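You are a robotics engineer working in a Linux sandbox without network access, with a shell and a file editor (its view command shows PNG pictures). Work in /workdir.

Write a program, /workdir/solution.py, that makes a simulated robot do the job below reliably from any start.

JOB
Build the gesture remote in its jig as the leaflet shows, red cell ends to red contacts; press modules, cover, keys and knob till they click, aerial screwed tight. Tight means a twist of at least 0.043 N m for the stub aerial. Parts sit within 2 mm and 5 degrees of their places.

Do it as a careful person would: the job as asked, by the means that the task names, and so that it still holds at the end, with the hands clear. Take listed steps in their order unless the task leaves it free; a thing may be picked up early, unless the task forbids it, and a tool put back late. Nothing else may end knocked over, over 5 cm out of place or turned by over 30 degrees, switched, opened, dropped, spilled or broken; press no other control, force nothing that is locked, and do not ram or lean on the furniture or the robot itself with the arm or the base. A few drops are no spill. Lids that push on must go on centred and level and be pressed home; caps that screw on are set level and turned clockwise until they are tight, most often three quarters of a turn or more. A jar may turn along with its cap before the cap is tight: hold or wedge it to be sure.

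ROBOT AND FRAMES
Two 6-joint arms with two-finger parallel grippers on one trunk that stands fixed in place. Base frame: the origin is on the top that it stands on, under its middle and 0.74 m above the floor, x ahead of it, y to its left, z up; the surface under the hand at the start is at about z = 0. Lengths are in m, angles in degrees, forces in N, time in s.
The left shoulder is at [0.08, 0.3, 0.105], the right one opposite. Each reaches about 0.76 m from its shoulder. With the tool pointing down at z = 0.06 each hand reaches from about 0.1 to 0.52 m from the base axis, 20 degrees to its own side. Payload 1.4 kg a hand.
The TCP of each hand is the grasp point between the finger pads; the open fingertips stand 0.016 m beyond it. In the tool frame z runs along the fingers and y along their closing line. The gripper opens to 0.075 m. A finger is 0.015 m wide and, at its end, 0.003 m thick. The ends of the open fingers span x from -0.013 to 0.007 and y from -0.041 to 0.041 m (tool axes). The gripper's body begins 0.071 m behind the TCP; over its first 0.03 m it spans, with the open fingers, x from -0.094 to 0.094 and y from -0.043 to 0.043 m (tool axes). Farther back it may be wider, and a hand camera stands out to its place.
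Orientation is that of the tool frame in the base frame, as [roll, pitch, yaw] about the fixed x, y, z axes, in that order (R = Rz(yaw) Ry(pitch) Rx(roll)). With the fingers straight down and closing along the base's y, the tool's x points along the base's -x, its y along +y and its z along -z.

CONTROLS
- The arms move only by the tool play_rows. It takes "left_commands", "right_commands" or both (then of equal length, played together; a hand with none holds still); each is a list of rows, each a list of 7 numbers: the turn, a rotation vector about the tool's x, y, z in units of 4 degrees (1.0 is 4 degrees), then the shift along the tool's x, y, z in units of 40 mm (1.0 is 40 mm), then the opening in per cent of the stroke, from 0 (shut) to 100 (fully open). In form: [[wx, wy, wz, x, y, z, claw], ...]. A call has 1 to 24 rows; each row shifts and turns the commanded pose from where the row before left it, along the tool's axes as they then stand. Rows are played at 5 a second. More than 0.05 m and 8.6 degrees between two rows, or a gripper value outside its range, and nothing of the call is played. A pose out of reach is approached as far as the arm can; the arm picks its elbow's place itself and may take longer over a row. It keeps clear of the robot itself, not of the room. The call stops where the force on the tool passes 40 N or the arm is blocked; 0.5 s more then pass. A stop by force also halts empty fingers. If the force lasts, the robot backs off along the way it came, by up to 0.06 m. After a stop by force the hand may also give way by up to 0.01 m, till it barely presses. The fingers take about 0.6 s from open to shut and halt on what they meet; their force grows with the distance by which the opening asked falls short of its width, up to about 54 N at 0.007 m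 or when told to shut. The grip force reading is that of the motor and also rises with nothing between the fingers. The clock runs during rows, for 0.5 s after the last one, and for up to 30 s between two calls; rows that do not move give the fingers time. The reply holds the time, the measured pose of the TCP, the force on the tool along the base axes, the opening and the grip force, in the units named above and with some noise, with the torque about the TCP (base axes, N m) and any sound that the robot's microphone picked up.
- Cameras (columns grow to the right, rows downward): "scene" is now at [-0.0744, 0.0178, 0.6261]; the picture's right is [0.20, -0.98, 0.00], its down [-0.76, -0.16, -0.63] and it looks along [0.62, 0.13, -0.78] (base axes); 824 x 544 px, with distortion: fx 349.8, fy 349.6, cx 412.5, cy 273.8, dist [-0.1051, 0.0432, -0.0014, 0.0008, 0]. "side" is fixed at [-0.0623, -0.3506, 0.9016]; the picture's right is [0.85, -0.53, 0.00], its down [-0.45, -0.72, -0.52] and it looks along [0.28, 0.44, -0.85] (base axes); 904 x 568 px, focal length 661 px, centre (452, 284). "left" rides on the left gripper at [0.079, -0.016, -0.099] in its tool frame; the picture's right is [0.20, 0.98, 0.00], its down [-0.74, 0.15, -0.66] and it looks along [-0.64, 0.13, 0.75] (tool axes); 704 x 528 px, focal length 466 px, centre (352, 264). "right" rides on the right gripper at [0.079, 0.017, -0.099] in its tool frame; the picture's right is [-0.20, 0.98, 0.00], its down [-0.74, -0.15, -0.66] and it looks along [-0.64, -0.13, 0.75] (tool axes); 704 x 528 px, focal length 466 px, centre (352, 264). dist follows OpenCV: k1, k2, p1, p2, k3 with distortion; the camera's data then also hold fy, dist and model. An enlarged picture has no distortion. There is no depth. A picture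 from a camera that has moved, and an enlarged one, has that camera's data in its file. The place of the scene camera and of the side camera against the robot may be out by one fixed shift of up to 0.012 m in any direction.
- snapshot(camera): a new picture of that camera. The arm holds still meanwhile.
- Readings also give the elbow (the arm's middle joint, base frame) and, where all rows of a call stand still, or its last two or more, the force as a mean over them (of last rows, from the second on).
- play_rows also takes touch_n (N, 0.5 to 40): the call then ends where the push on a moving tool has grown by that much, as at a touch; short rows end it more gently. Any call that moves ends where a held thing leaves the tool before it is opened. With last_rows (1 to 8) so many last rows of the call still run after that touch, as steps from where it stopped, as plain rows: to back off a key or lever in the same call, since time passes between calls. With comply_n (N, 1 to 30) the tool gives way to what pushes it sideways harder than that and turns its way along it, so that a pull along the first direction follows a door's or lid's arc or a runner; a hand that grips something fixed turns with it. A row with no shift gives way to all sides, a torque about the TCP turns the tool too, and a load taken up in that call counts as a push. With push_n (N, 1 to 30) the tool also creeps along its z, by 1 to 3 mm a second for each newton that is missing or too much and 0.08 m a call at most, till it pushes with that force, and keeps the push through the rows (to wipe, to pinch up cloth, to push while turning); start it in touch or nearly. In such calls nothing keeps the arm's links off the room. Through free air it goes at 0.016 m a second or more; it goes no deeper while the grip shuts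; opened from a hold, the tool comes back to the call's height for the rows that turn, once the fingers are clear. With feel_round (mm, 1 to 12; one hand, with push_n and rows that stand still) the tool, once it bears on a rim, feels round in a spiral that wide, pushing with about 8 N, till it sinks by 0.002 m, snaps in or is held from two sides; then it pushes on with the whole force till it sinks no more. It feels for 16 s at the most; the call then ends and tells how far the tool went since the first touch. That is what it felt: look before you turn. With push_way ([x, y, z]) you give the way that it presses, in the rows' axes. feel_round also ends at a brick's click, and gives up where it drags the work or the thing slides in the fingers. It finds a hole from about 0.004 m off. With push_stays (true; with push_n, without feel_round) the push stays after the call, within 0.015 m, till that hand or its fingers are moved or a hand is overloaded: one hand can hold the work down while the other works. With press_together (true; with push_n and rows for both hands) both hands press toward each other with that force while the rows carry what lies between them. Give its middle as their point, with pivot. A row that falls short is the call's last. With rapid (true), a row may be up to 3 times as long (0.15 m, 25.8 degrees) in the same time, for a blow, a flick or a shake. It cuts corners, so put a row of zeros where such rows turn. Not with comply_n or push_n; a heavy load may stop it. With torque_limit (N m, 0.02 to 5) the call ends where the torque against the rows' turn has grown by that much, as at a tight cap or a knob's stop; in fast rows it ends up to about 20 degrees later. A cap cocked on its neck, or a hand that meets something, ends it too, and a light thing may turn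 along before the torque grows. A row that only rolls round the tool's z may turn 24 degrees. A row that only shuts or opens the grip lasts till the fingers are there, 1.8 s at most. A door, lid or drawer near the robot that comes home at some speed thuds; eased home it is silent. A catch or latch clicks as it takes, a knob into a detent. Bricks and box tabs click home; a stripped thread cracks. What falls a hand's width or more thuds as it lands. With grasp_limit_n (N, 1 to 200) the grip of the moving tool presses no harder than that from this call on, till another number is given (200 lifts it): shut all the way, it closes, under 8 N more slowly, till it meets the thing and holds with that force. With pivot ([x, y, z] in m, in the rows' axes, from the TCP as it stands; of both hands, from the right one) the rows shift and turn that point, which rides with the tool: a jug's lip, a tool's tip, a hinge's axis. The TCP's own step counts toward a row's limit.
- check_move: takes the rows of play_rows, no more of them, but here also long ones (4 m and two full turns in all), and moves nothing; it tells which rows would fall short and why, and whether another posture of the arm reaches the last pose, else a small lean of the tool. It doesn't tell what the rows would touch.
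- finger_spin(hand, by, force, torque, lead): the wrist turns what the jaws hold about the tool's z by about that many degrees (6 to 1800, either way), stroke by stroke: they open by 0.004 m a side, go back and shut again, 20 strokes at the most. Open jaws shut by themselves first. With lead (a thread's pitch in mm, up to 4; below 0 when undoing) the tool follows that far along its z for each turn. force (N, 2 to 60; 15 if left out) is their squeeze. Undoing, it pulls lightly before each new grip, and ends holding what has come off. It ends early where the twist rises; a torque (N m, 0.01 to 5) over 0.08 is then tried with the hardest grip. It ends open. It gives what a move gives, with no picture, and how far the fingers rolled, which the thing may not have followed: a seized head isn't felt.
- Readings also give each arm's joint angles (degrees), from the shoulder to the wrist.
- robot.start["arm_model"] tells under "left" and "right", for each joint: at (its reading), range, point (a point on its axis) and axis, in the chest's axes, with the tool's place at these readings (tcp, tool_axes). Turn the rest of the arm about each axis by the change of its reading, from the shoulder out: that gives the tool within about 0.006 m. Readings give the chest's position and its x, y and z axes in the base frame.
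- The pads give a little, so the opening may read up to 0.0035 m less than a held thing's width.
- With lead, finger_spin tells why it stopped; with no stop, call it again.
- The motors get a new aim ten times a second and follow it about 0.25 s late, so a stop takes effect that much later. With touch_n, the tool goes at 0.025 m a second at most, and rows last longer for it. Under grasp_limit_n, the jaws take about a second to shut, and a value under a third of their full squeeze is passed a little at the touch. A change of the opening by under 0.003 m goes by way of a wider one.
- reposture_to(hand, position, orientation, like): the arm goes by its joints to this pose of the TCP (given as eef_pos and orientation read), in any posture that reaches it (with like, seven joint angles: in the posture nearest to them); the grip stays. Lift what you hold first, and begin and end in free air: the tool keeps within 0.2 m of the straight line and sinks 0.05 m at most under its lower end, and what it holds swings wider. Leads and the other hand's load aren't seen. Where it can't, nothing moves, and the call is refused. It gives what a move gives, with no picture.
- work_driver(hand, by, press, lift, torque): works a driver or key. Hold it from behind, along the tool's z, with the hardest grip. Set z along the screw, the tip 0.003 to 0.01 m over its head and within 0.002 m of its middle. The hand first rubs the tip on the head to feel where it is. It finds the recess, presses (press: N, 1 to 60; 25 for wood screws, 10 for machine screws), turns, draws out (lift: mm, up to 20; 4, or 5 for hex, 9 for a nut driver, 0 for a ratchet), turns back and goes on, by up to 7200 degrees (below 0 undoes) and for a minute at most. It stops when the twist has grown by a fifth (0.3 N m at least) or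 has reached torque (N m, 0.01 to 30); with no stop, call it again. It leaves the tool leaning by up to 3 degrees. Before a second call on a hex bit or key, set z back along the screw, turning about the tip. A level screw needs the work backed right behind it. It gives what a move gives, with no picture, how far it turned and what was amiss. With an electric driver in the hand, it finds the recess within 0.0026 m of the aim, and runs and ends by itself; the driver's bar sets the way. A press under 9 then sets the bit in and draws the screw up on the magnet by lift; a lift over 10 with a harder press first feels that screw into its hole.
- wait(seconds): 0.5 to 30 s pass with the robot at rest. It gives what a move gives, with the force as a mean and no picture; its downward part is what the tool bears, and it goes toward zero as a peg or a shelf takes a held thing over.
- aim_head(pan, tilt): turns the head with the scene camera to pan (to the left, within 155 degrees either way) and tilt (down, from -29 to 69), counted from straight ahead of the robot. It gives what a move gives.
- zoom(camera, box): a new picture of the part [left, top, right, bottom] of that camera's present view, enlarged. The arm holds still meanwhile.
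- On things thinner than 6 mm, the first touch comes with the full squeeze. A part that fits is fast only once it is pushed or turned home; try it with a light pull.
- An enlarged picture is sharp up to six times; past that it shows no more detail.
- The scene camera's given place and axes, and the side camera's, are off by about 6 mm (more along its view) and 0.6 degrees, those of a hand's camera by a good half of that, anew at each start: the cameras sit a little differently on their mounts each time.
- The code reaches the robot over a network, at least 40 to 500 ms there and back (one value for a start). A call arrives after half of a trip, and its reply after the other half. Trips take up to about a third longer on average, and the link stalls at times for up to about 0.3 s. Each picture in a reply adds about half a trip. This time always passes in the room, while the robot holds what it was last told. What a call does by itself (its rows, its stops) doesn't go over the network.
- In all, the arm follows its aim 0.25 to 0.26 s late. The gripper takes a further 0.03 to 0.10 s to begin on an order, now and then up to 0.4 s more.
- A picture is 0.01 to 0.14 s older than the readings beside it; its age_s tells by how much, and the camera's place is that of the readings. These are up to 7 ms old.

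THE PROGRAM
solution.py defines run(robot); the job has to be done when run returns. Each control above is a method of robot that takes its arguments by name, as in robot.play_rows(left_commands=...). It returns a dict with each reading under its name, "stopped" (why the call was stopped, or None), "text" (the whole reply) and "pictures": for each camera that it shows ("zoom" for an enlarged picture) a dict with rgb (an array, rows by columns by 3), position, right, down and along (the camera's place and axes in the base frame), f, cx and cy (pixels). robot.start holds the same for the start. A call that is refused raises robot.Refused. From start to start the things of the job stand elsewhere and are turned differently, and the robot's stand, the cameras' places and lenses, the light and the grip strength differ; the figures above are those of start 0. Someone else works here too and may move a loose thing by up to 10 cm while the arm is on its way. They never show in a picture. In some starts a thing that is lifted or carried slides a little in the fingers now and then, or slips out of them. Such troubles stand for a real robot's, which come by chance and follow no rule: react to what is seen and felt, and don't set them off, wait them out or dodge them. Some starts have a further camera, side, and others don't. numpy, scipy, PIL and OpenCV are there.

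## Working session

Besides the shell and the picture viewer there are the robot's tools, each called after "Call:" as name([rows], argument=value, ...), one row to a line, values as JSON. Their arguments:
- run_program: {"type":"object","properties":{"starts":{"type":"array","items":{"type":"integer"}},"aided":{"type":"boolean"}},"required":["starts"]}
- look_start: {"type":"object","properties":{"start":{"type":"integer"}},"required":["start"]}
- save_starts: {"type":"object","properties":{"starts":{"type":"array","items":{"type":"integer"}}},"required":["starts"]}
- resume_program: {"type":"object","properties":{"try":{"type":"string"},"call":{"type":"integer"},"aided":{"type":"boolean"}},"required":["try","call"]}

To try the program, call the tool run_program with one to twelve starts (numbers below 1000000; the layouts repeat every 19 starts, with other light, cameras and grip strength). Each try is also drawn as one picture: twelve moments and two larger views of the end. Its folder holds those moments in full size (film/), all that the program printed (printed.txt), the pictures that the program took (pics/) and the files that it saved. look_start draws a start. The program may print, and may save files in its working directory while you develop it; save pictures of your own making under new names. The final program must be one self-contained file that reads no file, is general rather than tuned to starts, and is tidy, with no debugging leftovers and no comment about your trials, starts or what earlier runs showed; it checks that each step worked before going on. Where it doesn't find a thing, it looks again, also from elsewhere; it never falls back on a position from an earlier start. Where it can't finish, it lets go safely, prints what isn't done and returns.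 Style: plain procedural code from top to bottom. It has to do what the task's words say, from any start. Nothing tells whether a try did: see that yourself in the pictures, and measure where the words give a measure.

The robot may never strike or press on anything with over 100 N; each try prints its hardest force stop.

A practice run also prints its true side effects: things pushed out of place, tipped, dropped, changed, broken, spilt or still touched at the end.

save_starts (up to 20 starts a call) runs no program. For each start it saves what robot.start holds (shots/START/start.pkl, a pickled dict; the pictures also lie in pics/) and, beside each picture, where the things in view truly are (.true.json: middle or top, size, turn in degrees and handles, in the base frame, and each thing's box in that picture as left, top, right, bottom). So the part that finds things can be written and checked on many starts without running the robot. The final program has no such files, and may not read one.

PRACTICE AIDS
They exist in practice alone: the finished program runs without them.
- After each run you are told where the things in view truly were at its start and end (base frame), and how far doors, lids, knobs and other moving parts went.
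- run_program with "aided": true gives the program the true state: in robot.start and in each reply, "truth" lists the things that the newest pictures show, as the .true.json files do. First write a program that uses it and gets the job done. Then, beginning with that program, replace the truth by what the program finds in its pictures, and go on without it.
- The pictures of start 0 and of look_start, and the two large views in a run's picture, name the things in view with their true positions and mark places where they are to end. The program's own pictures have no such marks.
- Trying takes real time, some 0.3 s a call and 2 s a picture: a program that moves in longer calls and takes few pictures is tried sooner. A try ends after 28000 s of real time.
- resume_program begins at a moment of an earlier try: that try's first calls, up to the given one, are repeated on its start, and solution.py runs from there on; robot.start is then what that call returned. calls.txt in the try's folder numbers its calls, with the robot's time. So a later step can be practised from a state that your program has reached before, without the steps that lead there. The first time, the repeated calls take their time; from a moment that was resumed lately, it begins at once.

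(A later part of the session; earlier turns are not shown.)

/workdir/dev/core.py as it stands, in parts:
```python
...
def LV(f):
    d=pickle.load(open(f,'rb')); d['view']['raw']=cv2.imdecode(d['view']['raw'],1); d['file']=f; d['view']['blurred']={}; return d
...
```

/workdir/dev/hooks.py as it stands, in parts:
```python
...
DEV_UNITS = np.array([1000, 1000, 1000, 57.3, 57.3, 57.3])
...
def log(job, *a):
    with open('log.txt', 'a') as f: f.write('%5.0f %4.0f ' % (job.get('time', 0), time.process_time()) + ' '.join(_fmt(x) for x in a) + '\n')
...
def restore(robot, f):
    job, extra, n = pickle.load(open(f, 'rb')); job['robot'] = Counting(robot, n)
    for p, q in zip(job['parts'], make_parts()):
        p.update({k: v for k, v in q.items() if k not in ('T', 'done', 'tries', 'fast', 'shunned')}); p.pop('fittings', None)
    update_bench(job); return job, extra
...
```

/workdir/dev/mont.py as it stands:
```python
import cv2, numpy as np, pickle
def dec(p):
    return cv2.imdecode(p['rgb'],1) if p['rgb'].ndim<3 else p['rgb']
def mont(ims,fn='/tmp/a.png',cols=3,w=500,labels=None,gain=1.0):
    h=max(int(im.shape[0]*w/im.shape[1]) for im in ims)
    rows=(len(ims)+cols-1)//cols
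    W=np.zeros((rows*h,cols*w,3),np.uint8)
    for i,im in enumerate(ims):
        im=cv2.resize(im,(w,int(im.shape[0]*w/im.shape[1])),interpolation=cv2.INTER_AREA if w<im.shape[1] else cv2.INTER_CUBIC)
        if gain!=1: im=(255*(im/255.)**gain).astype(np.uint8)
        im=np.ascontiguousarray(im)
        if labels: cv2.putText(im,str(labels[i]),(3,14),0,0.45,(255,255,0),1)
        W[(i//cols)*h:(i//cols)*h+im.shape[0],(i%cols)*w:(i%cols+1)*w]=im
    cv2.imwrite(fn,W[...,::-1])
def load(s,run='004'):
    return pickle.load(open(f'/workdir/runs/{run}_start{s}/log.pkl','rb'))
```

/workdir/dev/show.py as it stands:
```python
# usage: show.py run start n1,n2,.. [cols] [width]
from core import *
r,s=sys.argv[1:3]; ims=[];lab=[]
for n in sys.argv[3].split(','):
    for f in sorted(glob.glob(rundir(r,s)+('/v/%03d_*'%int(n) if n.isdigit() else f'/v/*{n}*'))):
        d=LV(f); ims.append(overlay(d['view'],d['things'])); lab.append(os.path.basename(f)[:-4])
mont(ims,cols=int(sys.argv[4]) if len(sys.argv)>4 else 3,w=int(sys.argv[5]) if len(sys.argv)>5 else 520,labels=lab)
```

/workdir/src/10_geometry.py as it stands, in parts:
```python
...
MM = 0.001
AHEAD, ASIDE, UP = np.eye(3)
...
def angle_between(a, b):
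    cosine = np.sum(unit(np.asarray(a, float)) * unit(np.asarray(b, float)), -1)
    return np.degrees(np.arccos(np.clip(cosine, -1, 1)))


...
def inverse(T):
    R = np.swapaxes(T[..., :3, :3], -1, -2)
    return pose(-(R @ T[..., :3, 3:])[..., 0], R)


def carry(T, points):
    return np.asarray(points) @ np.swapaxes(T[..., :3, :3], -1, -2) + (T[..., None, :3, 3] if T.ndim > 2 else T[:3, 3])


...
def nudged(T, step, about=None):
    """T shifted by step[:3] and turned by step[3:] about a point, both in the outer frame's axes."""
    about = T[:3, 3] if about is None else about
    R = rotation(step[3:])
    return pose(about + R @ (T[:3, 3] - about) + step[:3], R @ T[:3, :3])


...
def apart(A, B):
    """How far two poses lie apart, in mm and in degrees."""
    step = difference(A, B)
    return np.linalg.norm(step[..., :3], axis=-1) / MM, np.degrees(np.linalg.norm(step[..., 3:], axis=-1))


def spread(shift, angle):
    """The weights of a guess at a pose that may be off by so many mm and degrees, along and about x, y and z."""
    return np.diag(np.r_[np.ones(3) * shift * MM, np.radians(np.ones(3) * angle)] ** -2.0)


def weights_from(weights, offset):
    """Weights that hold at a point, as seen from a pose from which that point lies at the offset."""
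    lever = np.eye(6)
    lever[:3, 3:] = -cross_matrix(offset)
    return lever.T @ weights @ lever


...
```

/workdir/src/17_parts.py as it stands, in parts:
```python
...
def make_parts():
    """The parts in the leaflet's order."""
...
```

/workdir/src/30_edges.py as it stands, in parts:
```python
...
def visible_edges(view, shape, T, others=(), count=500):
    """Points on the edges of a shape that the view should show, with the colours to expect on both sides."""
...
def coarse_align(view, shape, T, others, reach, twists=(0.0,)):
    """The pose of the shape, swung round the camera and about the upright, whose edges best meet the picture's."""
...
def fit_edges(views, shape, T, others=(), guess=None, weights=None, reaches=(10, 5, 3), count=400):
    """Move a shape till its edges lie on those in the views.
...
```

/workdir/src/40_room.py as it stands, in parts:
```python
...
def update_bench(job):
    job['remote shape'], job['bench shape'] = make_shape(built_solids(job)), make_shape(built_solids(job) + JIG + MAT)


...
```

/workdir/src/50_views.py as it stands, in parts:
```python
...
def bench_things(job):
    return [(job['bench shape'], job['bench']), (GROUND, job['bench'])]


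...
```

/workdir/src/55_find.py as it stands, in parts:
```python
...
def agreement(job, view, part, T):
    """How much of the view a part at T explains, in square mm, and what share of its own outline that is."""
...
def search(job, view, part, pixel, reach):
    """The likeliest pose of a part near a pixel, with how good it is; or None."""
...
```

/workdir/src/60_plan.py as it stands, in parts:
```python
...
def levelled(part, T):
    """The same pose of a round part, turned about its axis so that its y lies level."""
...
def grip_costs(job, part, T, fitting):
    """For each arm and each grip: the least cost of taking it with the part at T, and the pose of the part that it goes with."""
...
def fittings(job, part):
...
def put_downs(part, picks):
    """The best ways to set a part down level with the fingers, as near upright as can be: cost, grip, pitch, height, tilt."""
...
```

```bash
cd /workdir && grep -E 'plan aerial' runs/025_start81/log.txt | cut -c1-130 | sed -n '5,30p'; for s in 78 80 84 85 87 89 90 92 94; do grep -E 'plan aerial' runs/025_start$s/log.txt | cut -c12-130 | awk -v s=$s 'NR==1||NR==2||/True/{print s, $0}' | head -4; done; ls runs/025_start81/cp | tail -14; sed -n 1,40p dev/core.py
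```

```text
 1236  101 plan aerial left 17.29 False tilt 2.04 1.26 0.46  (to [135.0 5.0 6.5] 90.00)
 1257  103 plan aerial left 18.94 False tilt 18.34 3.52 179.84  (to [135.0 5.0 6.5] 90.00)
 1270  104 plan aerial left 18.46 False tilt 18.58 2.52 0.21  (to [135.0 5.0 6.5] 90.00)
 1292  106 plan aerial left 19.97 False tilt 18.52 1.90 179.58  (to [135.0 5.0 6.6] 90.00)
 1304  108 plan aerial left 19.40 False tilt 18.98 1.56 0.60  (to [135.0 5.0 6.6] 90.00)
 1325  110 plan aerial left 20.43 False tilt 1.13 6.21 21.52  (to [135.0 5.0 6.5] 90.00)
 1329  111 plan aerial left 20.30 False tilt 1.58 2.96 1.31  (to [135.0 5.0 6.5] 90.00)
 1351  113 plan aerial right 20.93 False tilt 9.16 667.59 65.49  (to [315.0 -145.0 24.7] 90.00)
 1373  114 plan aerial right 20.15 False tilt 7.75 5.12 1.22  (to [315.0 -145.0 24.7] 90.00)
 1405  115 plan aerial right 17.49 False tilt 1.85 2.85 12.01  (to [315.0 -145.0 24.5] 90.00)
 1409  116 plan aerial right 17.29 False tilt 2.29 0.89 0.37  (to [315.0 -145.0 24.5] 90.00)
 1438  118 plan aerial right 17.34 False tilt 2.84 2.46 3.14  (to [315.0 -145.0 24.5] 90.00)
 1441  119 plan aerial right 17.31 False tilt 3.00 2.42 0.91  (to [315.0 -145.0 24.5] 90.00)
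 1462  120 plan aerial right 17.79 False tilt 2.66 2.86 179.93  (to [315.0 -145.0 24.5] 90.00)
 1473  121 plan aerial right 17.30 False tilt 2.55 1.97 0.29  (to [315.0 -145.0 24.5] 90.00)
 1502  123 plan aerial right 17.33 False tilt 2.34 2.41 1.98  (to [315.0 -145.0 24.5] 90.00)
 1505  124 plan aerial right 17.30 False tilt 2.14 1.33 0.16  (to [315.0 -145.0 24.5] 90.00)
 1527  126 plan aerial right 19.36 False tilt 12.08 2.83 179.82  (to [315.0 -145.0 24.5] 90.00)
 1538  127 plan aerial right 18.85 False tilt 12.34 1.04 0.55  (to [315.0 -145.0 24.5] 90.00)
78 plan aerial left 1.90 True tilt 19.88 244.44 19.59  
78 plan aerial left 1.35 True tilt 19.90 5.01 4.56  
80 plan aerial left 3.68 False tilt 0.05 239.89 22.96  (to [120.0 -40.0 40.5] 0.00)
80 plan aerial left 3.02 False tilt 0.32 1.27 0.98  (to [120.0 -40.0 40.5] 0.00)
80 plan aerial right 0.80 True tilt 0.35 604.76 138.43  
80 plan aerial right 0.12 True tilt 0.13 4.06 7.41  
84 plan aerial left 2.21 True tilt 19.86 244.09 19.77  
84 plan aerial left 1.59 True tilt 19.37 3.80 2.00  
85 plan aerial right 2.07 True tilt 19.97 831.39 125.34  
85 plan aerial right 1.32 True tilt 20.44 7.00 1.42  
87 plan aerial right 0.80 True tilt 0.05 242.59 137.75  
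87 plan aerial right 0.14 True tilt 0.73 1.70 7.12  
89 plan aerial left 3.55 False tilt 0.15 242.05 15.21  (to [120.0 -85.0 40.5] 0.00)
89 plan aerial left 3.07 False tilt 1.02 6.91 4.19  (to [120.0 -85.0 40.5] 0.00)
89 plan aerial right 0.80 True tilt 1.42 557.22 105.08  
89 plan aerial right 0.07 True tilt 0.79 10.13 1.37  
90 plan aerial left 4.43 False tilt 0.18 241.73 24.32  (to [120.0 5.0 40.5] 0.00)
90 plan aerial left 3.85 False tilt 0.64 1.26 7.83  (to [120.0 5.0 40.5] 0.00)
90 plan aerial right 0.80 True tilt 0.32 650.49 155.14  
90 plan aerial right 0.05 True tilt 0.56 1.22 2.89  
92 plan aerial left 3.73 False tilt 0.16 241.88 6.85  (to [120.0 -85.0 40.5] 0.00)
92 plan aerial left 3.33 False tilt 0.68 2.31 0.75  (to [120.0 -85.0 40.5] 0.00)
92 plan aerial right 1.11 True tilt 9.55 559.73 131.93  
92 plan aerial right 0.33 True tilt 9.89 1.47 0.64  
94 plan aerial left 1.78 True tilt 9.95 242.91 10.17  
94 plan aerial left 1.32 True tilt 8.90 1.23 1.58  
0704_over_knob.pkl
0722_after_knob.pkl
0728_after_aerial.pkl
0756_after_aerial.pkl
0774_after_aerial.pkl
0795_after_aerial.pkl
0815_after_aerial.pkl
0834_after_aerial.pkl
0860_after_aerial.pkl
0881_after_aerial.pkl
0900_after_aerial.pkl
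0922_after_aerial.pkl
0941_after_aerial.pkl
0963_after_aerial.pkl
import sys,os; sys.path.insert(0,'/workdir/dev')
import numpy as np, cv2, pickle, json, time, glob
from scipy.spatial.transform import Rotation
from mont import *
np.set_printoptions(precision=2,suppress=True,linewidth=200)
for _f in sorted(glob.glob('/workdir/src/*.py'))+['/workdir/dev/hooks.py']:
    exec(compile(open(_f).read(),_f,'exec'))
def V(l,gain=(1,1,1)):
    p=dict(l['pic']); p['rgb']=dec(p); return make_view(p,gain)
def LV(f):
    d=pickle.load(open(f,'rb')); d['view']['raw']=cv2.imdecode(d['view']['raw'],1); d['file']=f; d['view']['blurred']={}; return d
def rundir(r,s): return glob.glob(f'/workdir/runs/{int(r):03d}_start{s}*')[0]
def views(r,s,pat='*'): return [LV(f) for f in sorted(glob.glob(rundir(r,s)+f'/v/*{pat}*.pkl'))]
def truth_of(s):
    tr=[json.load(open(f)) for f in glob.glob(f'/workdir/shots/{s%19}/**/*.true.json',recursive=True)]; out=[]
    for x in tr:
        for t in (x if isinstance(x,list) else x.get('things',x.get('truth'))):
            if not any(o['centre']==t['centre'] for o in out): out.append(t)
    return out
```

```bash
cd /workdir && head -60 runs/025_start81/log.txt | grep -v search | cut -c1-120 | head -40; python dev/show.py 25 81 1,2,3,4,157,159 3 520
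```

```text
    0    1 bench 0.65 [371.2 61.9 21.5] -90.33
   13    2 bench 0.67 [373.5 65.3 20.1] -90.32
   15    2   view 1 scan scene
   15    3 found cover [464.9 -149.9 33.9] 0.27 0.86 0.90
   15    5 found radio module [354.7 -127.8 24.6] 0.49 0.53 0.66
   15    6 found aerial [415.5 -96.1 24.4] 90.30 0.44 0.70
   15    6 found white key [382.7 -308.7 6.1] 0.11 0.75 0.79
   15    6   view 2 close black
   15    7 found board [342.5 222.5 33.9] 0.30 0.54 0.81
   15    7 found yellow key [279.0 82.1 24.1] 0.03 0.71 0.66
   15    7 found cell [461.1 155.0 26.8] 20.47 0.72 0.87
   15    8 found cell [422.1 385.9 23.9] 16.46 0.73 0.78
   15    8   view 3 close board
   15    9 found screen module [315.8 -297.0 6.7] 0.97 0.73 0.88
   15   10 found red key [211.8 -163.0 6.1] 0.20 0.78 0.88
   15   10   view 4 close blue
   15   11 found knob [286.9 46.1 26.2] 0.28 0.73 0.70
   15   11 found buzzer [370.4 -46.2 25.2] 0.18 0.86 0.84
   15   11   view 5 close orange
   15   12 found tilt module [535.0 72.7 24.4] 0.31 0.67 0.85
   15   12   view 6 close purple
   15   13 found blue key [182.7 -206.8 6.0] 0.13 0.75 0.68
   15   13   view 7 close blue
   15   13 found purple key [196.6 -30.1 6.1] 0.10 0.58 0.59
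   15   14 found green key [212.1 51.6 6.1] 0.04 0.58 0.58
   15   14   view 8 close purple
   15   14 found cell [183.2 228.4 7.9] 6.32 0.75 0.73
   15   14   view 9 close red
   38   15 fingers left [48.2] [1.0 2.3 1.4]
   38   16 locate left 0.64 [24.9 2.2 0.2 0.2 -1.5 -3.6]
   38   16   view 10 calibrate
```

View /tmp/a.png

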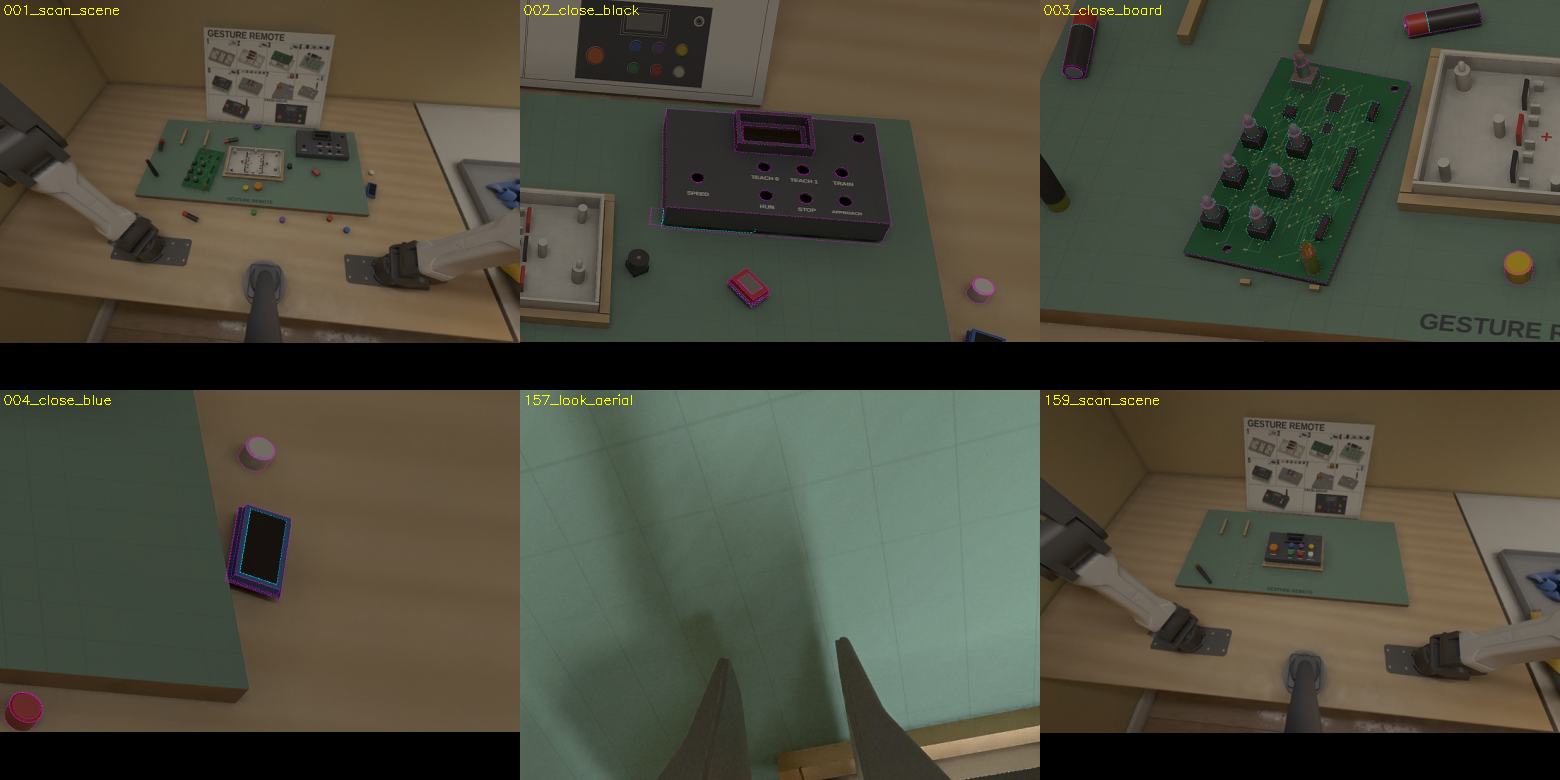

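```bash
cd /workdir && cat > dev/t29.py <<'EOF'
from core import *
class R: start={}; Refused=Exception
job,_=restore(R,sys.argv[1]); part=job['parts'][-1]
print(carry(part['T'],part['shape']['middle']),angle_between(part['T'][:3,2],UP))
(places, goals), (picks, poses) = fittings(job, part), grip_costs(job, part, levelled(part, part['T']), False)
print('places',places[:,:6]); print(np.isfinite(picks).sum(1))
for a in (0,1):
    for g in np.flatnonzero(np.isfinite(picks[a])):
        tool=poses[a,g]@part['grips'][g]
        print(a,g,'%.1f'%picks[a,g],'tilt %.0f'%angle_between(tool[:3,2],-UP),'x up %.2f'%tool[2,0], 'rel %.0f'%angle_between(part['grips'][g][:3,2],-UP))
    print([tuple(np.round(w,3).tolist()) for w in put_downs(part,picks[a])])
EOF
python dev/t29.py runs/025_start81/cp/0756_after_aerial.pkl | awk 'NR<5 || /^\[/ || $3<6' | cut -c1-400 | head -70
```

```text
[0.13 0.01 0.01] 92.11202031186836
places [[ inf 0.32 0.51  inf 0.32 0.51]
 [ inf 0.13 0.51  inf 0.13 0.51]]
[24 26]
0 20 0.9 tilt 18 x up -0.31 rel 110
0 22 1.5 tilt 8 x up -0.14 rel 100
0 23 1.5 tilt 8 x up -0.14 rel 100
0 60 0.1 tilt 2 x up -0.04 rel 90
0 61 0.1 tilt 2 x up -0.04 rel 90
0 62 0.2 tilt 8 x up 0.14 rel 100
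0 63 0.2 tilt 8 x up 0.14 rel 100
0 64 0.7 tilt 18 x up 0.31 rel 110
0 65 0.7 tilt 18 x up 0.31 rel 110
0 66 1.4 tilt 28 x up 0.47 rel 120
0 92 0.9 tilt 18 x up -0.31 rel 110
0 94 1.5 tilt 8 x up -0.14 rel 100
0 95 1.5 tilt 8 x up -0.14 rel 100
0 132 0.1 tilt 2 x up -0.04 rel 90
0 133 0.1 tilt 2 x up -0.04 rel 90
0 134 0.2 tilt 8 x up 0.14 rel 100
0 135 0.2 tilt 8 x up 0.14 rel 100
0 136 0.7 tilt 18 x up 0.31 rel 110
0 137 0.7 tilt 18 x up 0.31 rel 110
0 138 1.4 tilt 28 x up 0.47 rel 120
[(14.151, 61.0, 0.0, 0.018, 91.0), (14.151, 133.0, 0.0, 0.018, 91.0), (14.289, 63.0, -10.0, 0.018, 91.0), (14.289, 135.0, -10.0, 0.018, 91.0), (14.939, 65.0, -20.0, 0.017, 91.0), (14.939, 137.0, -20.0, 0.017, 91.0), (15.222, 92.0, 20.0, 0.019, 91.0), (15.222, 20.0, 20.0, 0.019, 91.0), (15.772, 94.0, 10.0, 0.019, 91.0), (15.772, 22.0, 10.0, 0.019, 91.0)]
1 20 2.3 tilt 18 x up -0.31 rel 110
1 22 1.4 tilt 8 x up -0.14 rel 100
1 23 1.4 tilt 8 x up -0.14 rel 100
1 24 3.4 tilt 2 x up 0.04 rel 90
1 25 3.2 tilt 2 x up 0.04 rel 90
1 60 2.8 tilt 2 x up -0.04 rel 90
1 61 2.8 tilt 2 x up -0.04 rel 90
1 62 0.9 tilt 8 x up 0.14 rel 100
1 63 0.9 tilt 8 x up 0.14 rel 100
1 64 1.2 tilt 18 x up 0.31 rel 110
1 65 1.2 tilt 18 x up 0.31 rel 110
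1 66 1.8 tilt 28 x up 0.47 rel 120
1 92 2.3 tilt 18 x up -0.31 rel 110
1 94 1.4 tilt 8 x up -0.14 rel 100
1 95 1.4 tilt 8 x up -0.14 rel 100
1 96 3.4 tilt 2 x up 0.04 rel 90
1 97 3.2 tilt 2 x up 0.04 rel 90
1 132 2.8 tilt 2 x up -0.04 rel 90
1 133 2.8 tilt 2 x up -0.04 rel 90
1 134 0.9 tilt 8 x up 0.14 rel 100
1 135 0.9 tilt 8 x up 0.14 rel 100
1 136 1.2 tilt 18 x up 0.31 rel 110
1 137 1.2 tilt 18 x up 0.31 rel 110
1 138 1.8 tilt 28 x up 0.47 rel 120
[(14.968, 63.0, -10.0, 0.018, 91.0), (14.968, 135.0, -10.0, 0.018, 91.0), (15.451, 65.0, -20.0, 0.017, 91.0), (15.451, 137.0, -20.0, 0.017, 91.0), (15.705, 95.0, 10.0, 0.018, 91.0), (15.705, 23.0, 10.0, 0.018, 91.0), (16.106, 66.0, -30.0, 0.018, 91.0), (16.106, 138.0, -30.0, 0.018, 91.0), (16.565, 92.0, 20.0, 0.019, 91.0), (16.565, 20.0, 20.0, 0.019, 91.0)]
```

```bash
cd /workdir && for s in 78 80 81 84 85 87 89 90 92 94; do grep -E 'lowered board|felt board|placed board|over board' runs/025_start$s/log.txt | grep -v 'view\|checkp' | sed 's/time:.*//' | awk -v s=$s '{$2=""; printf "%s %s | ", (/over/? "\n" s:""), $0}' | sed 's/board//g; s/\[0.0 0.0 0.0\]//'| cut -c1-260; done; echo; grep -h 'felt' runs/025_*/log.txt | grep -v board | sed 's/time:.*//' | cut -c1-100 | head -30
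```

```text
78 477  over  [-0.2 -0.3 8.7]  |  479  lowered  [-0.4 1.6 3.4] |  496  felt  [0.0 1.0 0.4] False |  502  placed  [33.7 61.7 61.3] 0.43 [3.2 0.8 4.1 -1.9 -6.3 0.3] off 7.07 |  505  placed  [29.4 58.6 57.4] 0.47 [3.0 0.8 4.1 -1.8 -6.7 0.5] off 6.70 | 
78 543  over  [-0.1 0.5 6.1]  |  545  lowered  [-0.0 2.2 0.7] |  551  placed  [61.3 57.3 49.9] 0.35 [-0.2 -0.5 -0.5 -0.9 -2.1 -0.0] off 1.94 | 

80 691  over  [-0.1 0.1 7.1]  |  693  lowered  [-0.8 1.6 3.5] |  703  felt  [-1.7 -1.7 -3.5] False |  708  placed  [78.7 72.9 63.3] 0.42 [0.1 -0.4 -0.4 -0.2 -0.2 0.1] off 0.34 | 

81 388  over  [0.3 0.1 8.4]  |  390  lowered  [0.2 0.5 0.1] |  396  placed  [72.9 65.1 47.8] 0.41 [-0.2 -0.4 -0.3 0.6 -0.6 0.2] off 1.32 | 

84 764  over  [0.1 -0.6 5.7]  |  766  lowered  [0.6 -0.0 1.1] |  771  placed  [76.6 71.7 54.3] 0.44 [-0.0 0.5 -0.4 -0.2 0.0 -0.1] off 0.91 | 

85 301  over  [0.4 -1.1 10.8]  |  303  lowered  [0.2 -1.3 0.2] |  308  placed  [78.5 69.0 52.7] 0.44 [0.6 0.4 -0.6 -0.3 0.1 -0.0] off 1.15 | 

87 297  over  [-0.0 0.4 7.9]  |  299  lowered  [-0.3 0.2 5.6] |  303  felt  [0.7 -2.0 -0.5] False |  308  placed  [74.7 70.8 49.3] 0.41 [-0.1 -0.2 -0.4 -0.1 -0.5 -0.2] off 0.73 | 

89 279  over  [-1.0 2.0 5.7]  |  281  lowered  [-0.9 2.3 3.4] |  298  felt  [-2.5 0.6 -0.5] False |  303  placed  [71.4 53.6 52.6] 0.40 [-0.3 -0.3 -0.2 0.1 0.4 0.1] off 0.60 | 

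90 324  over  [-0.1 -0.5 8.3]  |  325  lowered  [-0.9 0.6 3.6] |  342  felt  [0.6 1.1 3.1] False | 
90 356  over  [0.2 0.6 6.3]  |  358  lowered  [0.3 0.9 4.2] |  375  felt  [-1.2 -0.3 2.8] False |  379  placed  [49.4 72.3 46.6] 0.48 [0.6 -0.8 4.1 -2.2 -6.6 -0.3] off 8.44 |  394  placed  [42.1 54.9 55.1] 0.31 [0.1 0.9 5.8 -0.7 -4.4 -0.0] off 5.52 | 
90 418  over  [-0.0 0.5 9.4]  |  420  lowered  [-0.7 -1.1 3.8] |  437  felt  [-0.2 -1.2 1.8] False |  442  placed  [35.0 75.7 76.2] 0.49 [4.1 -2.3 4.9 -2.1 -6.9 1.4] off 9.24 |  444  placed  [32.3 76.6 75.2] 0.49 [4.2 -1.9 4.5 -2.2 -7.0 1.3] off 9.01 | 
90 474  over  [-0.3 0.4 6.8]  |  476  lowered  [-0.1 0.1 0.9] |  481  placed  [73.4 62.5 52.5] 0.38 [0.3 -0.2 -0.3 -0.0 -0.8 -0.1] off 0.54 | 

92 473  over  [-1.0 1.3 6.7]  |  475  lowered  [-1.2 1.7 4.1] |  479  felt  [-0.1 0.7 -3.6] False |  485  placed  [77.9 68.6 52.7] 0.43 [0.3 0.2 -1.0 -0.2 -1.7 0.1] off 1.82 | 

94 393  over  [-0.5 0.6 7.0]  |  395  lowered  [0.5 0.1 2.0] |  400  placed  [77.9 73.2 61.5] 0.43 [0.2 0.3 0.1 0.1 0.6 0.1] off 0.77 | 

  554   67 felt radio module [-0.2 0.2 13.6] False 
  584   69 felt radio module [0.2 -1.6 13.8] False 
  468   52 felt screen module [-0.2 1.4 6.1] False 
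```

```bash
cd /workdir && grep -v '  search\|sink\|checkp' runs/025_start92/log.txt | awk '$1>=745 && $1<=800' | cut -c1-140 | head -30; python dev/show.py 25 92 87,89,91,93 4 380
```

```text
  755   66 grip 18.00 16.90 [0.6 -0.5 -1.0] gap 5.00
  762   66 locate left 0.51 [-1.9 -1.5 1.1 -0.2 -0.7 0.0]
  762   66 remote 0.36 [0.0 0.1 0.0 -0.0 0.0 -0.0]
  762   66   view 88 aim
  762   67 in hand radio module 0.43 [5.9 1.2 7.1 -1.6 28.3 -1.8] w 16.90 [32.8 33.3 33.0 33.6 35.3 42.8 23.4 20.4]
  762   67   view 89 hand radio module
  762   67 aimed 8.91 28.39
  771   67 locate left 0.35 [1.6 3.0 0.1 0.1 0.7 0.0]
  771   67 remote 0.27 [0.1 0.0 -0.0 0.0 -0.1 -0.0]
  771   67   view 90 aim
  771   67 in hand radio module 0.36 [-0.3 0.1 0.6 0.0 0.0 -0.5] w 16.90 [36.3 11.3 32.8 25.9 37.7 13.7 37.4 17.5]
  771   67   view 91 hand radio module
  771   67 aimed 9.27 28.43
  780   68 over radio module [-0.3 0.3 5.9] [0.0 0.0 0.0]
  782   68 lowered radio module [-0.1 -1.0 1.2]
  784   68 pushed 7 [0.0 -3.5 -3.2] False
  786   68 pushed 11 [-0.4 -5.3 -4.0] False
  789   68 pushed 16 [-0.4 -5.3 -4.7] False
  789   68 release gap 2.00
  794   68 locate left 0.40 [1.4 -0.3 -1.2 0.2 0.4 -0.0]
  794   68 remote 0.34 [0.0 0.0 -0.0 -0.0 -0.0 0.0]
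  794   68   view 92 aim
  794   68 placed radio module [13.1 13.9 18.5] 0.12 [1.7 -2.3 5.9 -9.9 3.6 2.9] off 9.03
  794   68   view 93 placed radio module
  794   68 NOT YET radio module fast False off inf
```

View /tmp/a.png

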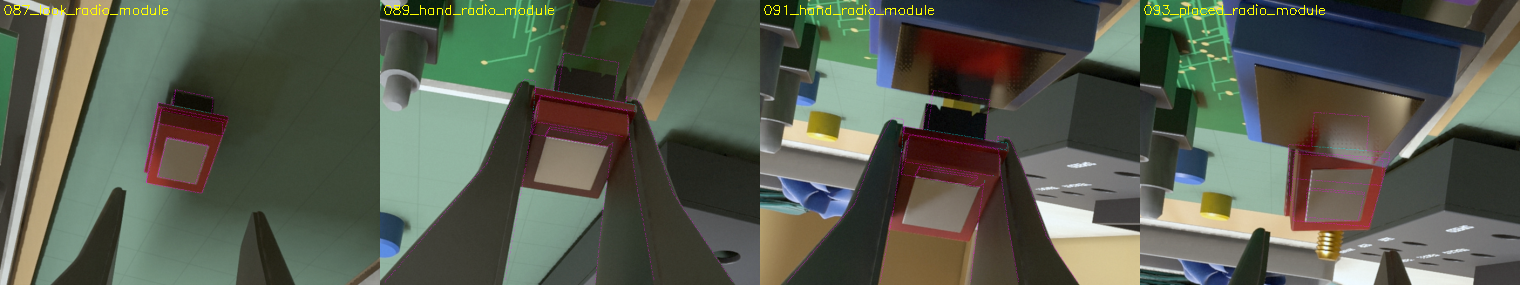

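```bash
cd /workdir && cat src/30_edges.py src/25_colours.py
```

```text
# ---------------------------------------------------------------- pictures, and fitting shapes to their edges

def make_view(picture, gain=(1.0, 1.0, 1.0)):
    """A picture with its camera's pose, free of distortion and colour cast."""
    rgb, f, cx, cy = picture['rgb'], picture['f'], picture['cx'] - 0.5, picture['cy'] - 0.5
    if picture.get('dist') is not None:
        lens = np.array([[f, 0, cx], [0, picture.get('fy', f), cy], [0, 0, 1]])
        rgb = cv2.undistort(rgb, lens, np.array(picture['dist'], float), None, np.array([[f, 0, cx], [0, f, cy], [0, 0, 1]]))
    return {'T': camera_pose(picture), 'f': f, 'centre': np.array([cx, cy]), 'raw': rgb, 'in front': [], 'blurred': {},
            'gain': np.array(gain, np.float32), 'size': np.array(rgb.shape[1::-1])}


def smooth_image(view, blur=0.7):
    blur = round(blur, 1)
    if blur not in view['blurred']:
        view['blurred'][blur] = cv2.GaussianBlur(view['raw'].astype(np.float32), (0, 0), blur)
    return view['blurred'][blur] * view['gain']


def project(view, points):
    local = carry(inverse(view['T']), points)
    return local[..., :2] / np.maximum(local[..., 2:], 1e-3) * view['f'] + view['centre']


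def rays(view, pixels):
    flat = (np.asarray(pixels, float) - view['centre']) / view['f']
    return unit(np.concatenate([flat, np.ones_like(flat[..., :1])], -1)) @ view['T'][:3, :3].T


def at_height(view, pixel, z):
    way, origin = rays(view, pixel), view['T'][:3, 3]
    return origin + way * ((z - origin[2]) / way[..., 2:])


def in_picture(view, pixels, margin=0):
    return np.all((pixels >= margin) & (pixels <= view['size'] - 1 - margin), -1)


def sample(image, pixels):
    flat = pixels.reshape(len(pixels), -1, 2).astype(np.float32)
    values = cv2.remap(image, flat, None, cv2.INTER_LINEAR, borderMode=cv2.BORDER_REPLICATE)
    return values.reshape(pixels.shape[:-1] + image.shape[2:])


def look_along(view, things, pixels):
    """What the things, given as (shape, pose), should show at the pixels: distance, thing, solid, normal, colour."""
    origin, ways = view['T'][:3, 3], rays(view, pixels)
    distance, which, solid = np.full(len(ways), np.inf), np.full(len(ways), -1), np.full(len(ways), -1)
    normal, colour = np.zeros((len(ways), 3)), np.full(len(ways), PALETTE.index('any'))
    for index, (shape, T) in enumerate(things):
        middle = carry(T, shape['middle']) - origin
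        near = np.flatnonzero(middle @ middle - (ways @ middle) ** 2 < shape['radius'] ** 2)
        if len(near):
            found, face = cast_rays(shape, T, origin, ways[near])
            nearer = found < distance[near]
            hit, face = near[nearer], face[nearer]
            distance[hit], which[hit], solid[hit] = found[nearer], index, shape['owner'][face]
            normal[hit] = shape['planes'][face, :3] @ T[:3, :3].T
            colour[hit] = np.array([PALETTE.index(name) for name in shape['colours']])[solid[hit]]
    return distance, which, solid, normal, colour


def visible_edges(view, shape, T, others=(), count=500):
    """Points on the edges of a shape that the view should show, with the colours to expect on both sides."""
    front = shape['planes'][:, :3] @ carry(inverse(T), view['T'][:3, 3]) > shape['planes'][:, 3]
    a, b = shape['faces'].T
    sharp = np.sum(shape['planes'][a, :3] * shape['planes'][b, :3], 1) < 0.8
    drawn = (front[a] != front[b]) | (front[a] & front[b] & sharp)
    corners = carry(T, shape['corners'])
    ahead = (corners - view['T'][:3, 3]) @ view['T'][:3, 2] > 0.02
    drawn &= ahead[shape['edges']].all(1)
    edges, owner, outline = shape['edges'][drawn], shape['owner'][a[drawn]], (front[a] != front[b])[drawn]
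    if not len(edges):
        return None
    pixels = project(view, corners)
    spans = pixels[edges[:, 1]] - pixels[edges[:, 0]]
    lengths = np.linalg.norm(spans, axis=1) + 1e-9
    ends = np.cumsum(lengths)
    stations = np.arange(1.0, ends[-1], max(2.5, ends[-1] / 20000))
    on = np.searchsorted(ends, stations)
    share = (1 - (ends[on] - stations) / lengths[on])[:, None]
    points = corners[edges[on, 0]] * (1 - share) + corners[edges[on, 1]] * share
    at = project(view, points)
    keep = np.flatnonzero(in_picture(view, at, 4))
    if len(keep) < 4:
        return None
    keep = keep[np.linspace(0, len(keep) - 1, min(len(keep), 2 * count)).astype(int)]
    on, points, at = on[keep], points[keep], at[keep]
    across = unit(spans[on][:, ::-1] * [1, -1])
    seen = look_along(view, [(shape, T)] + list(others), np.r_[at - 0.6 * across, at + 0.6 * across])
    distance, which, solid, normal, names = [np.stack(np.split(x, 2)) for x in seen]
    colour = PALETTE_RGB[names] * lighting(0.25 * (1 + normal[..., 2:]) ** 2)
    depth = np.linalg.norm(points - view['T'][:3, 3], axis=1)
    slack = 0.0004 + 3 * depth / view['f']
    own = (which == 0) & ((np.abs(distance - depth) < slack) | ((solid == owner[on]) & outline[on]))
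    shown = own.any(0) & (own | (distance > depth - 2 * slack)).all(0)
    tints = np.log(colour + DARKNESS)
    step = tints[1] - tints[0]
    plain = ~(np.linalg.norm(step, axis=1) > 0.35) | (names[0] == names[1]) | (names == PALETTE.index('white')).any(0)
    distinct = (~plain | (np.sum(normal[0] * normal[1], 1) < 0.8) | (np.isnan(colour[0, :, 0]) != np.isnan(colour[1, :, 0]))
                | ~(np.abs(distance[0] - np.minimum(distance[1], 9)) < 6 * slack))
    keep = shown & distinct
    if keep.sum() < 4:
        return None
    return {'points': carry(inverse(T), points[keep]), 'across': across[keep], 'plain': plain[keep],
            'before': colour[0, keep], 'after': colour[1, keep], 'names': names[:, keep]}


def edge_evidence(image, edges, pixels, reach):
    """For offsets across each edge: how steeply the picture changes there, and how well its two sides suit the edge."""
    across = edges['across'][:, None]
    offsets = np.arange(-reach - 3, reach + 4)[None, :, None]
    line = pixels[:, None] + offsets * across
    along = across[..., ::-1] * [1, -1]
    profile = (sample(image, line - along) + sample(image, line) + sample(image, line + along)) / 3
    change = profile[:, 4:-2] - profile[:, 2:-4]
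    plain = edges['plain'][:, None]
    expected = unit(np.nan_to_num(edges['after'] - edges['before']))[:, None]
    steep = np.where(plain, np.linalg.norm(change, axis=2), np.sum(change * expected, 2))
    tints = np.log(profile + DARKNESS)
    strength = np.linalg.norm(tints[:, 4:-2] - tints[:, 2:-4], axis=2)
    index = tint_index(profile)
    suit = TINT_SUITS[edges['names'][0][:, None], index[:, 1:-5]] * TINT_SUITS[edges['names'][1][:, None], index[:, 5:-1]]
    quality = strength ** 2 / (strength ** 2 + 0.1 ** 2) * (steep > 0) * (0.1 + 0.9 * suit) * np.where(plain, 0.6, 1.0)
    return steep, quality


def edge_peaks(image, edges, pixels, reach):
    """The three likeliest offsets of each edge in the picture, in pixels, and their qualities."""
    steep, quality = edge_evidence(image, edges, pixels, reach + 1)
    left, mid, right = steep[:, :-2], steep[:, 1:-1], steep[:, 2:]
    peak = (mid > left) & (mid >= right)
    offset = np.arange(-reach, reach + 1) + np.clip(0.5 * (left - right) / np.minimum(left - 2 * mid + right, -1e-6), -0.5, 0.5)
    quality = quality[:, 1:-1] * peak * np.sqrt(np.clip(mid / (mid.max(1, keepdims=True) + 1e-6), 0, 1))
    best = np.argsort(-quality, axis=1)[:, :3]
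    return np.take_along_axis(offset, best, 1), np.take_along_axis(quality, best, 1)


def pixel_slopes(view, points, about):
    """How the pixels of the points move when these shift, and turn about a point."""
    local = carry(inverse(view['T']), points)
    slopes = np.zeros((len(points), 2, 3))
    slopes[:, 0, 0] = slopes[:, 1, 1] = 1
    slopes[:, :, 2] = -local[:, :2] / local[:, 2:]
    slopes = slopes * (view['f'] / local[:, 2])[:, None, None] @ view['T'][:3, :3].T
    return np.concatenate([slopes, np.cross((points - about)[:, None], slopes)], 2)


def coarse_align(view, shape, T, others, reach, twists=(0.0,)):
    """The pose of the shape, swung round the camera and about the upright, whose edges best meet the picture's."""
    edges = visible_edges(view, shape, T, list(others) + view['in front'], 300)
    if edges is None:
        return T
    stride = max(1, int(round(reach / 14)))
    tints = np.log(smooth_image(view, 0.5 + 0.6 * stride) + DARKNESS)
    expected = unit(np.nan_to_num(np.log((edges['after'] + DARKNESS) / (edges['before'] + DARKNESS))))[:, None]
    steps = np.arange(-reach, reach + 1, stride)
    shifts = np.stack(np.meshgrid(steps, steps), -1).reshape(-1, 2)
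    best = (-np.inf, T)
    for twist in twists:
        trial = nudged(T, np.r_[0, 0, 0, UP * np.radians(twist)], carry(T, shape['middle']))
        pixels = project(view, carry(trial, edges['points']))
        spots, across = pixels[:, None] + shifts, edges['across'][:, None] * stride
        change = sample(tints, spots + across) - sample(tints, spots - across)
        gain = np.where(edges['plain'][:, None], 0.3 * np.linalg.norm(change, axis=2), np.sum(change * expected, 2))
        score = np.tanh(gain / 0.3).sum(0)
        if score.max() > best[0]:
            middle = pixels.mean(0)
            swing = turn_between(rays(view, middle), rays(view, middle + shifts[score.argmax()]))
            best = (score.max(), nudged(trial, np.r_[0, 0, 0, rotation_vector(swing)], view['T'][:3, 3]))
    return best[1]


def fit_edges(views, shape, T, others=(), guess=None, weights=None, reaches=(10, 5, 3), count=400):
    """Move a shape till its edges lie on those in the views.

    Gives the pose, the share of the expected edges that were met, and the weights of the result.
    """
    guess = T if guess is None else guess
    weights = spread(30, 30) if weights is None else weights
    images = [smooth_image(view) for view in views]
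    share, total = 0.0, weights
    for reach in reaches:
        found = []
        for view, image in zip(views, images):
            edges = visible_edges(view, shape, T, list(others) + view['in front'], count)
            if edges is not None:
                pixels = project(view, carry(T, edges['points']))
                found.append((view, edges, pixels) + edge_peaks(image, edges, pixels, reach))
        if not found:
            return T, 0.0, weights
        for width in np.linspace(0.7, 0.35, 4) * reach:
            total, pull, met, wanted = weights.copy(), weights @ difference(guess, T), 0.0, 0.0
            for view, edges, pixels, offsets, qualities in found:
                points = carry(T, edges['points'])
                gaps = offsets - np.sum((project(view, points) - pixels) * edges['across'], 1)[:, None]
                votes = qualities * np.exp(-0.5 * (gaps / width) ** 2)
                pick = votes.argmax(1)[:, None]
                gap, vote = np.take_along_axis(gaps, pick, 1)[:, 0], np.take_along_axis(votes, pick, 1)[:, 0]
                slopes = np.einsum('ni,nij->nj', edges['across'], pixel_slopes(view, points, T[:3, 3]))
                trust = vote * min(1.0, 60 / len(vote)) / max(0.8, 0.5 * width) ** 2
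                total += slopes.T @ (slopes * trust[:, None])
                pull += slopes.T @ (gap * trust)
                met += vote.sum()
                wanted += np.where(edges['plain'], 0.6, 1.0).sum()
            T = nudged(T, np.linalg.solve(total, pull))
            share = met / wanted
    return T, share, total


# ---------------------------------------------------------------- colours in light and shade

PALETTE = list(COLOURS)
PALETTE_RGB = np.array(list(COLOURS.values()), np.float32)
PART_COLOURS = ('red', 'orange', 'yellow', 'green', 'blue', 'purple', 'white', 'black', 'board', 'brass')
LOOKS_LIKE = {'cover': 'black', 'finger': 'black', 'tray': 'white', 'jig': 'wood', 'rim': 'wood', 'grey': 'any'}
DARKNESS, TINT_STEP, TINT_COUNT = 14.0, 0.065, 50
SHADE = np.array([0.09, 0.06, 0.02])


def lighting(direct, depth=1.0):
    """How bright red, green and blue look with that share of the direct light; what is left in shade is brownish."""
    return (direct + (1 - direct) * SHADE[0] * (SHADE / SHADE[0]) ** depth) ** (1 / 2.2)


def tint_index(rgb):
    steps = np.clip(np.log(np.maximum(rgb, 0) / DARKNESS + 1) / TINT_STEP + 0.5, 0, TINT_COUNT - 1).astype(int)
    return steps @ [TINT_COUNT ** 2, TINT_COUNT, 1]


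def tint_tables(count=60000):
    """For each colour and each tint in a picture: how often the colour shows as that tint, and how well the two suit."""
    chance = np.random.default_rng(0)
    direct = np.where(chance.random((count, 1)) < 0.45, 1.0, chance.random((count, 1)) ** 3)
    dimming = chance.normal(0, 0.15, (count, 1)) - chance.exponential(0.18, (count, 1)) * (1 - direct)
    light = lighting(direct, chance.uniform(0.3, 1.9, (count, 1))) * np.exp(dimming)
    sheen = chance.exponential(1, (count, 1)) ** 1.5
    cast, grain = np.exp(chance.normal(0, 0.025, (count, 3))), chance.normal(0, 1.2, (count, 3))
    often, suits = [], []
    for name, colour in zip(PALETTE[:-1], PALETTE_RGB):
        gloss = 7 if name in MATT else 32
        seen = np.minimum((colour ** 2.2 + sheen * gloss ** 2.2) ** (1 / 2.2) * light, 300) * cast + grain
        counts = np.bincount(tint_index(seen), minlength=TINT_COUNT ** 3).reshape([TINT_COUNT] * 3).astype(np.float32) / count
        often.append(gaussian_filter(counts, 0.6).ravel() + 0.05 * gaussian_filter(counts, 2.0).ravel())
        suits.append(1 - 1 / (1 + gaussian_filter(counts, 1.4).ravel() / 1e-5))
    return np.array(often + [0 * often[0] + 2e-6]), np.array(suits + [0 * suits[0] + 0.9])


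TINT_ODDS, TINT_SUITS = tint_tables()


def colour_shares(image, favoured=()):
    """For each pixel, how likely it is to show the ground and each of the parts' colours."""
    index = tint_index(image)
    odds = {name: TINT_ODDS[PALETTE.index(name)][index] * (5 if name in ('mat', 'wood', *favoured) else 1)
            for name in ('mat', 'wood') + PART_COLOURS}
    total = sum(odds.values()) + 2e-7
    return {name: value / total for name, value in odds.items()}
```

```bash
cd /workdir && cat > dev/t30.py <<'EOF'
from core import *
import re
from multiprocessing import Pool
P={p['name']:p for p in make_parts()}
def mk(d):
    parts=make_parts.cache if hasattr(make_parts,'cache') else None
    job={'bench':d['bench'],'parts':[{**P[n],'T':T,'done':dn,'place':pl} for (n,T,dn),pl in zip(d['parts'],PL)]}
    update_bench(job); return job
PL=[p['place'] for p in make_parts()]
def cases():
    out=[]
    for dd in sorted(glob.glob('/workdir/runs/02[45]_*')):
        L=open(dd+'/log.txt').read().split('\n')
        for i,l in enumerate(L):
            m=re.search(r'in hand (.*?) (\d\.\d\d) \[(.*?)\] w (\S+) \[(.*?)\]',l)
            if m and m[5]:
                n=int(re.search(r'view (\d+)',L[i+1])[1]); f=glob.glob(dd+'/v/%03d_*'%n)
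                if f and not (dd.endswith('79') and n in (65,)) and not (dd.endswith('92') and n==91) and not (dd.endswith('82') and n>90): out.append((f[0],m[1],np.array(m[3].split(),float)))
    return out
def cands(job,view,part,hand,G):
    shape=part['shape']; big=shape['radius']>0.05; others=bench_things(job); size=view['f']/0.14*MM
    pads, axes = carry(hand, 0.012 * UP), np.kron(np.eye(2), hand[:3, :3]); res=[]
    for slide,pitch in [(2.0,0)]+[(4.0,p) for p in (0,-12,12,-25,25,-40,40)]:
        guess = nudged(G, np.r_[0, 0, 0, hand[:3, 1] * np.radians(pitch / (1 + 2 * big))], pads)
        weights = weights_from(axes @ spread([slide, 0.8, slide], [1.5, 2 * slide, 1.5]) @ axes.T, pads - guess[:3, 3])
        T = coarse_align(view, shape, guess, others, int(2.5 * slide * size))
        T,share,_=fit_edges([view], shape, T, others, guess, weights, [max(2, int(r * size)) for r in (1.8, 1.0, 0.5, 0.4)])
        area,fill=agreement(job,view,part,T)
        e=visible_edges(view,shape,T,others+view['in front'],100000)
        n=0 if e is None else np.where(e['plain'],0.6,1).sum()*2.5/size
        res.append((T,share,area,fill,n))
    return res
def work(c):
    f,name,diff=c; d=LV(f); job=mk(d); view=d['view']; part=P[name]; hand=view['in front'][0][1]; T=d['things'][0][1]
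    false=np.linalg.norm(diff[3:])>20
    G=hand@nudged(inverse(hand)@T,-diff/DEV_UNITS); true=G if false else T
    rng=np.random.default_rng(hash(f)%1000); out=[]
    pads=carry(hand,0.012*UP); big=part['shape']['radius']>0.05
    G2=nudged(true,np.r_[hand[:3,:3]@(rng.normal(0,2.5,3)*[1,0,1]*MM),hand[:3,1]*np.radians(rng.choice([-1,1])*rng.uniform(8,32)/(1+2*big))],pads)
    for g in (G,G2):
        out.append([(*apart(t,true),*apart(t,g),s,a,fl,n) for t,s,a,fl,n in cands(job,view,part,hand,g)])
    return f,name,np.array(out)
if __name__=='__main__':
    C=cases(); print(len(C))
    C=[c for i,c in enumerate(C) if 'module' in c[1] or i%3==0]
    with Pool(2) as p: R=p.map(work,C,4)
    pickle.dump(R,open('/tmp/ih.pkl','wb')); print(len(R))
EOF
time python dev/t30.py
```

```text
226
125
real	4m32.317s
user	8m51.182s
sys	0m7.221s
```

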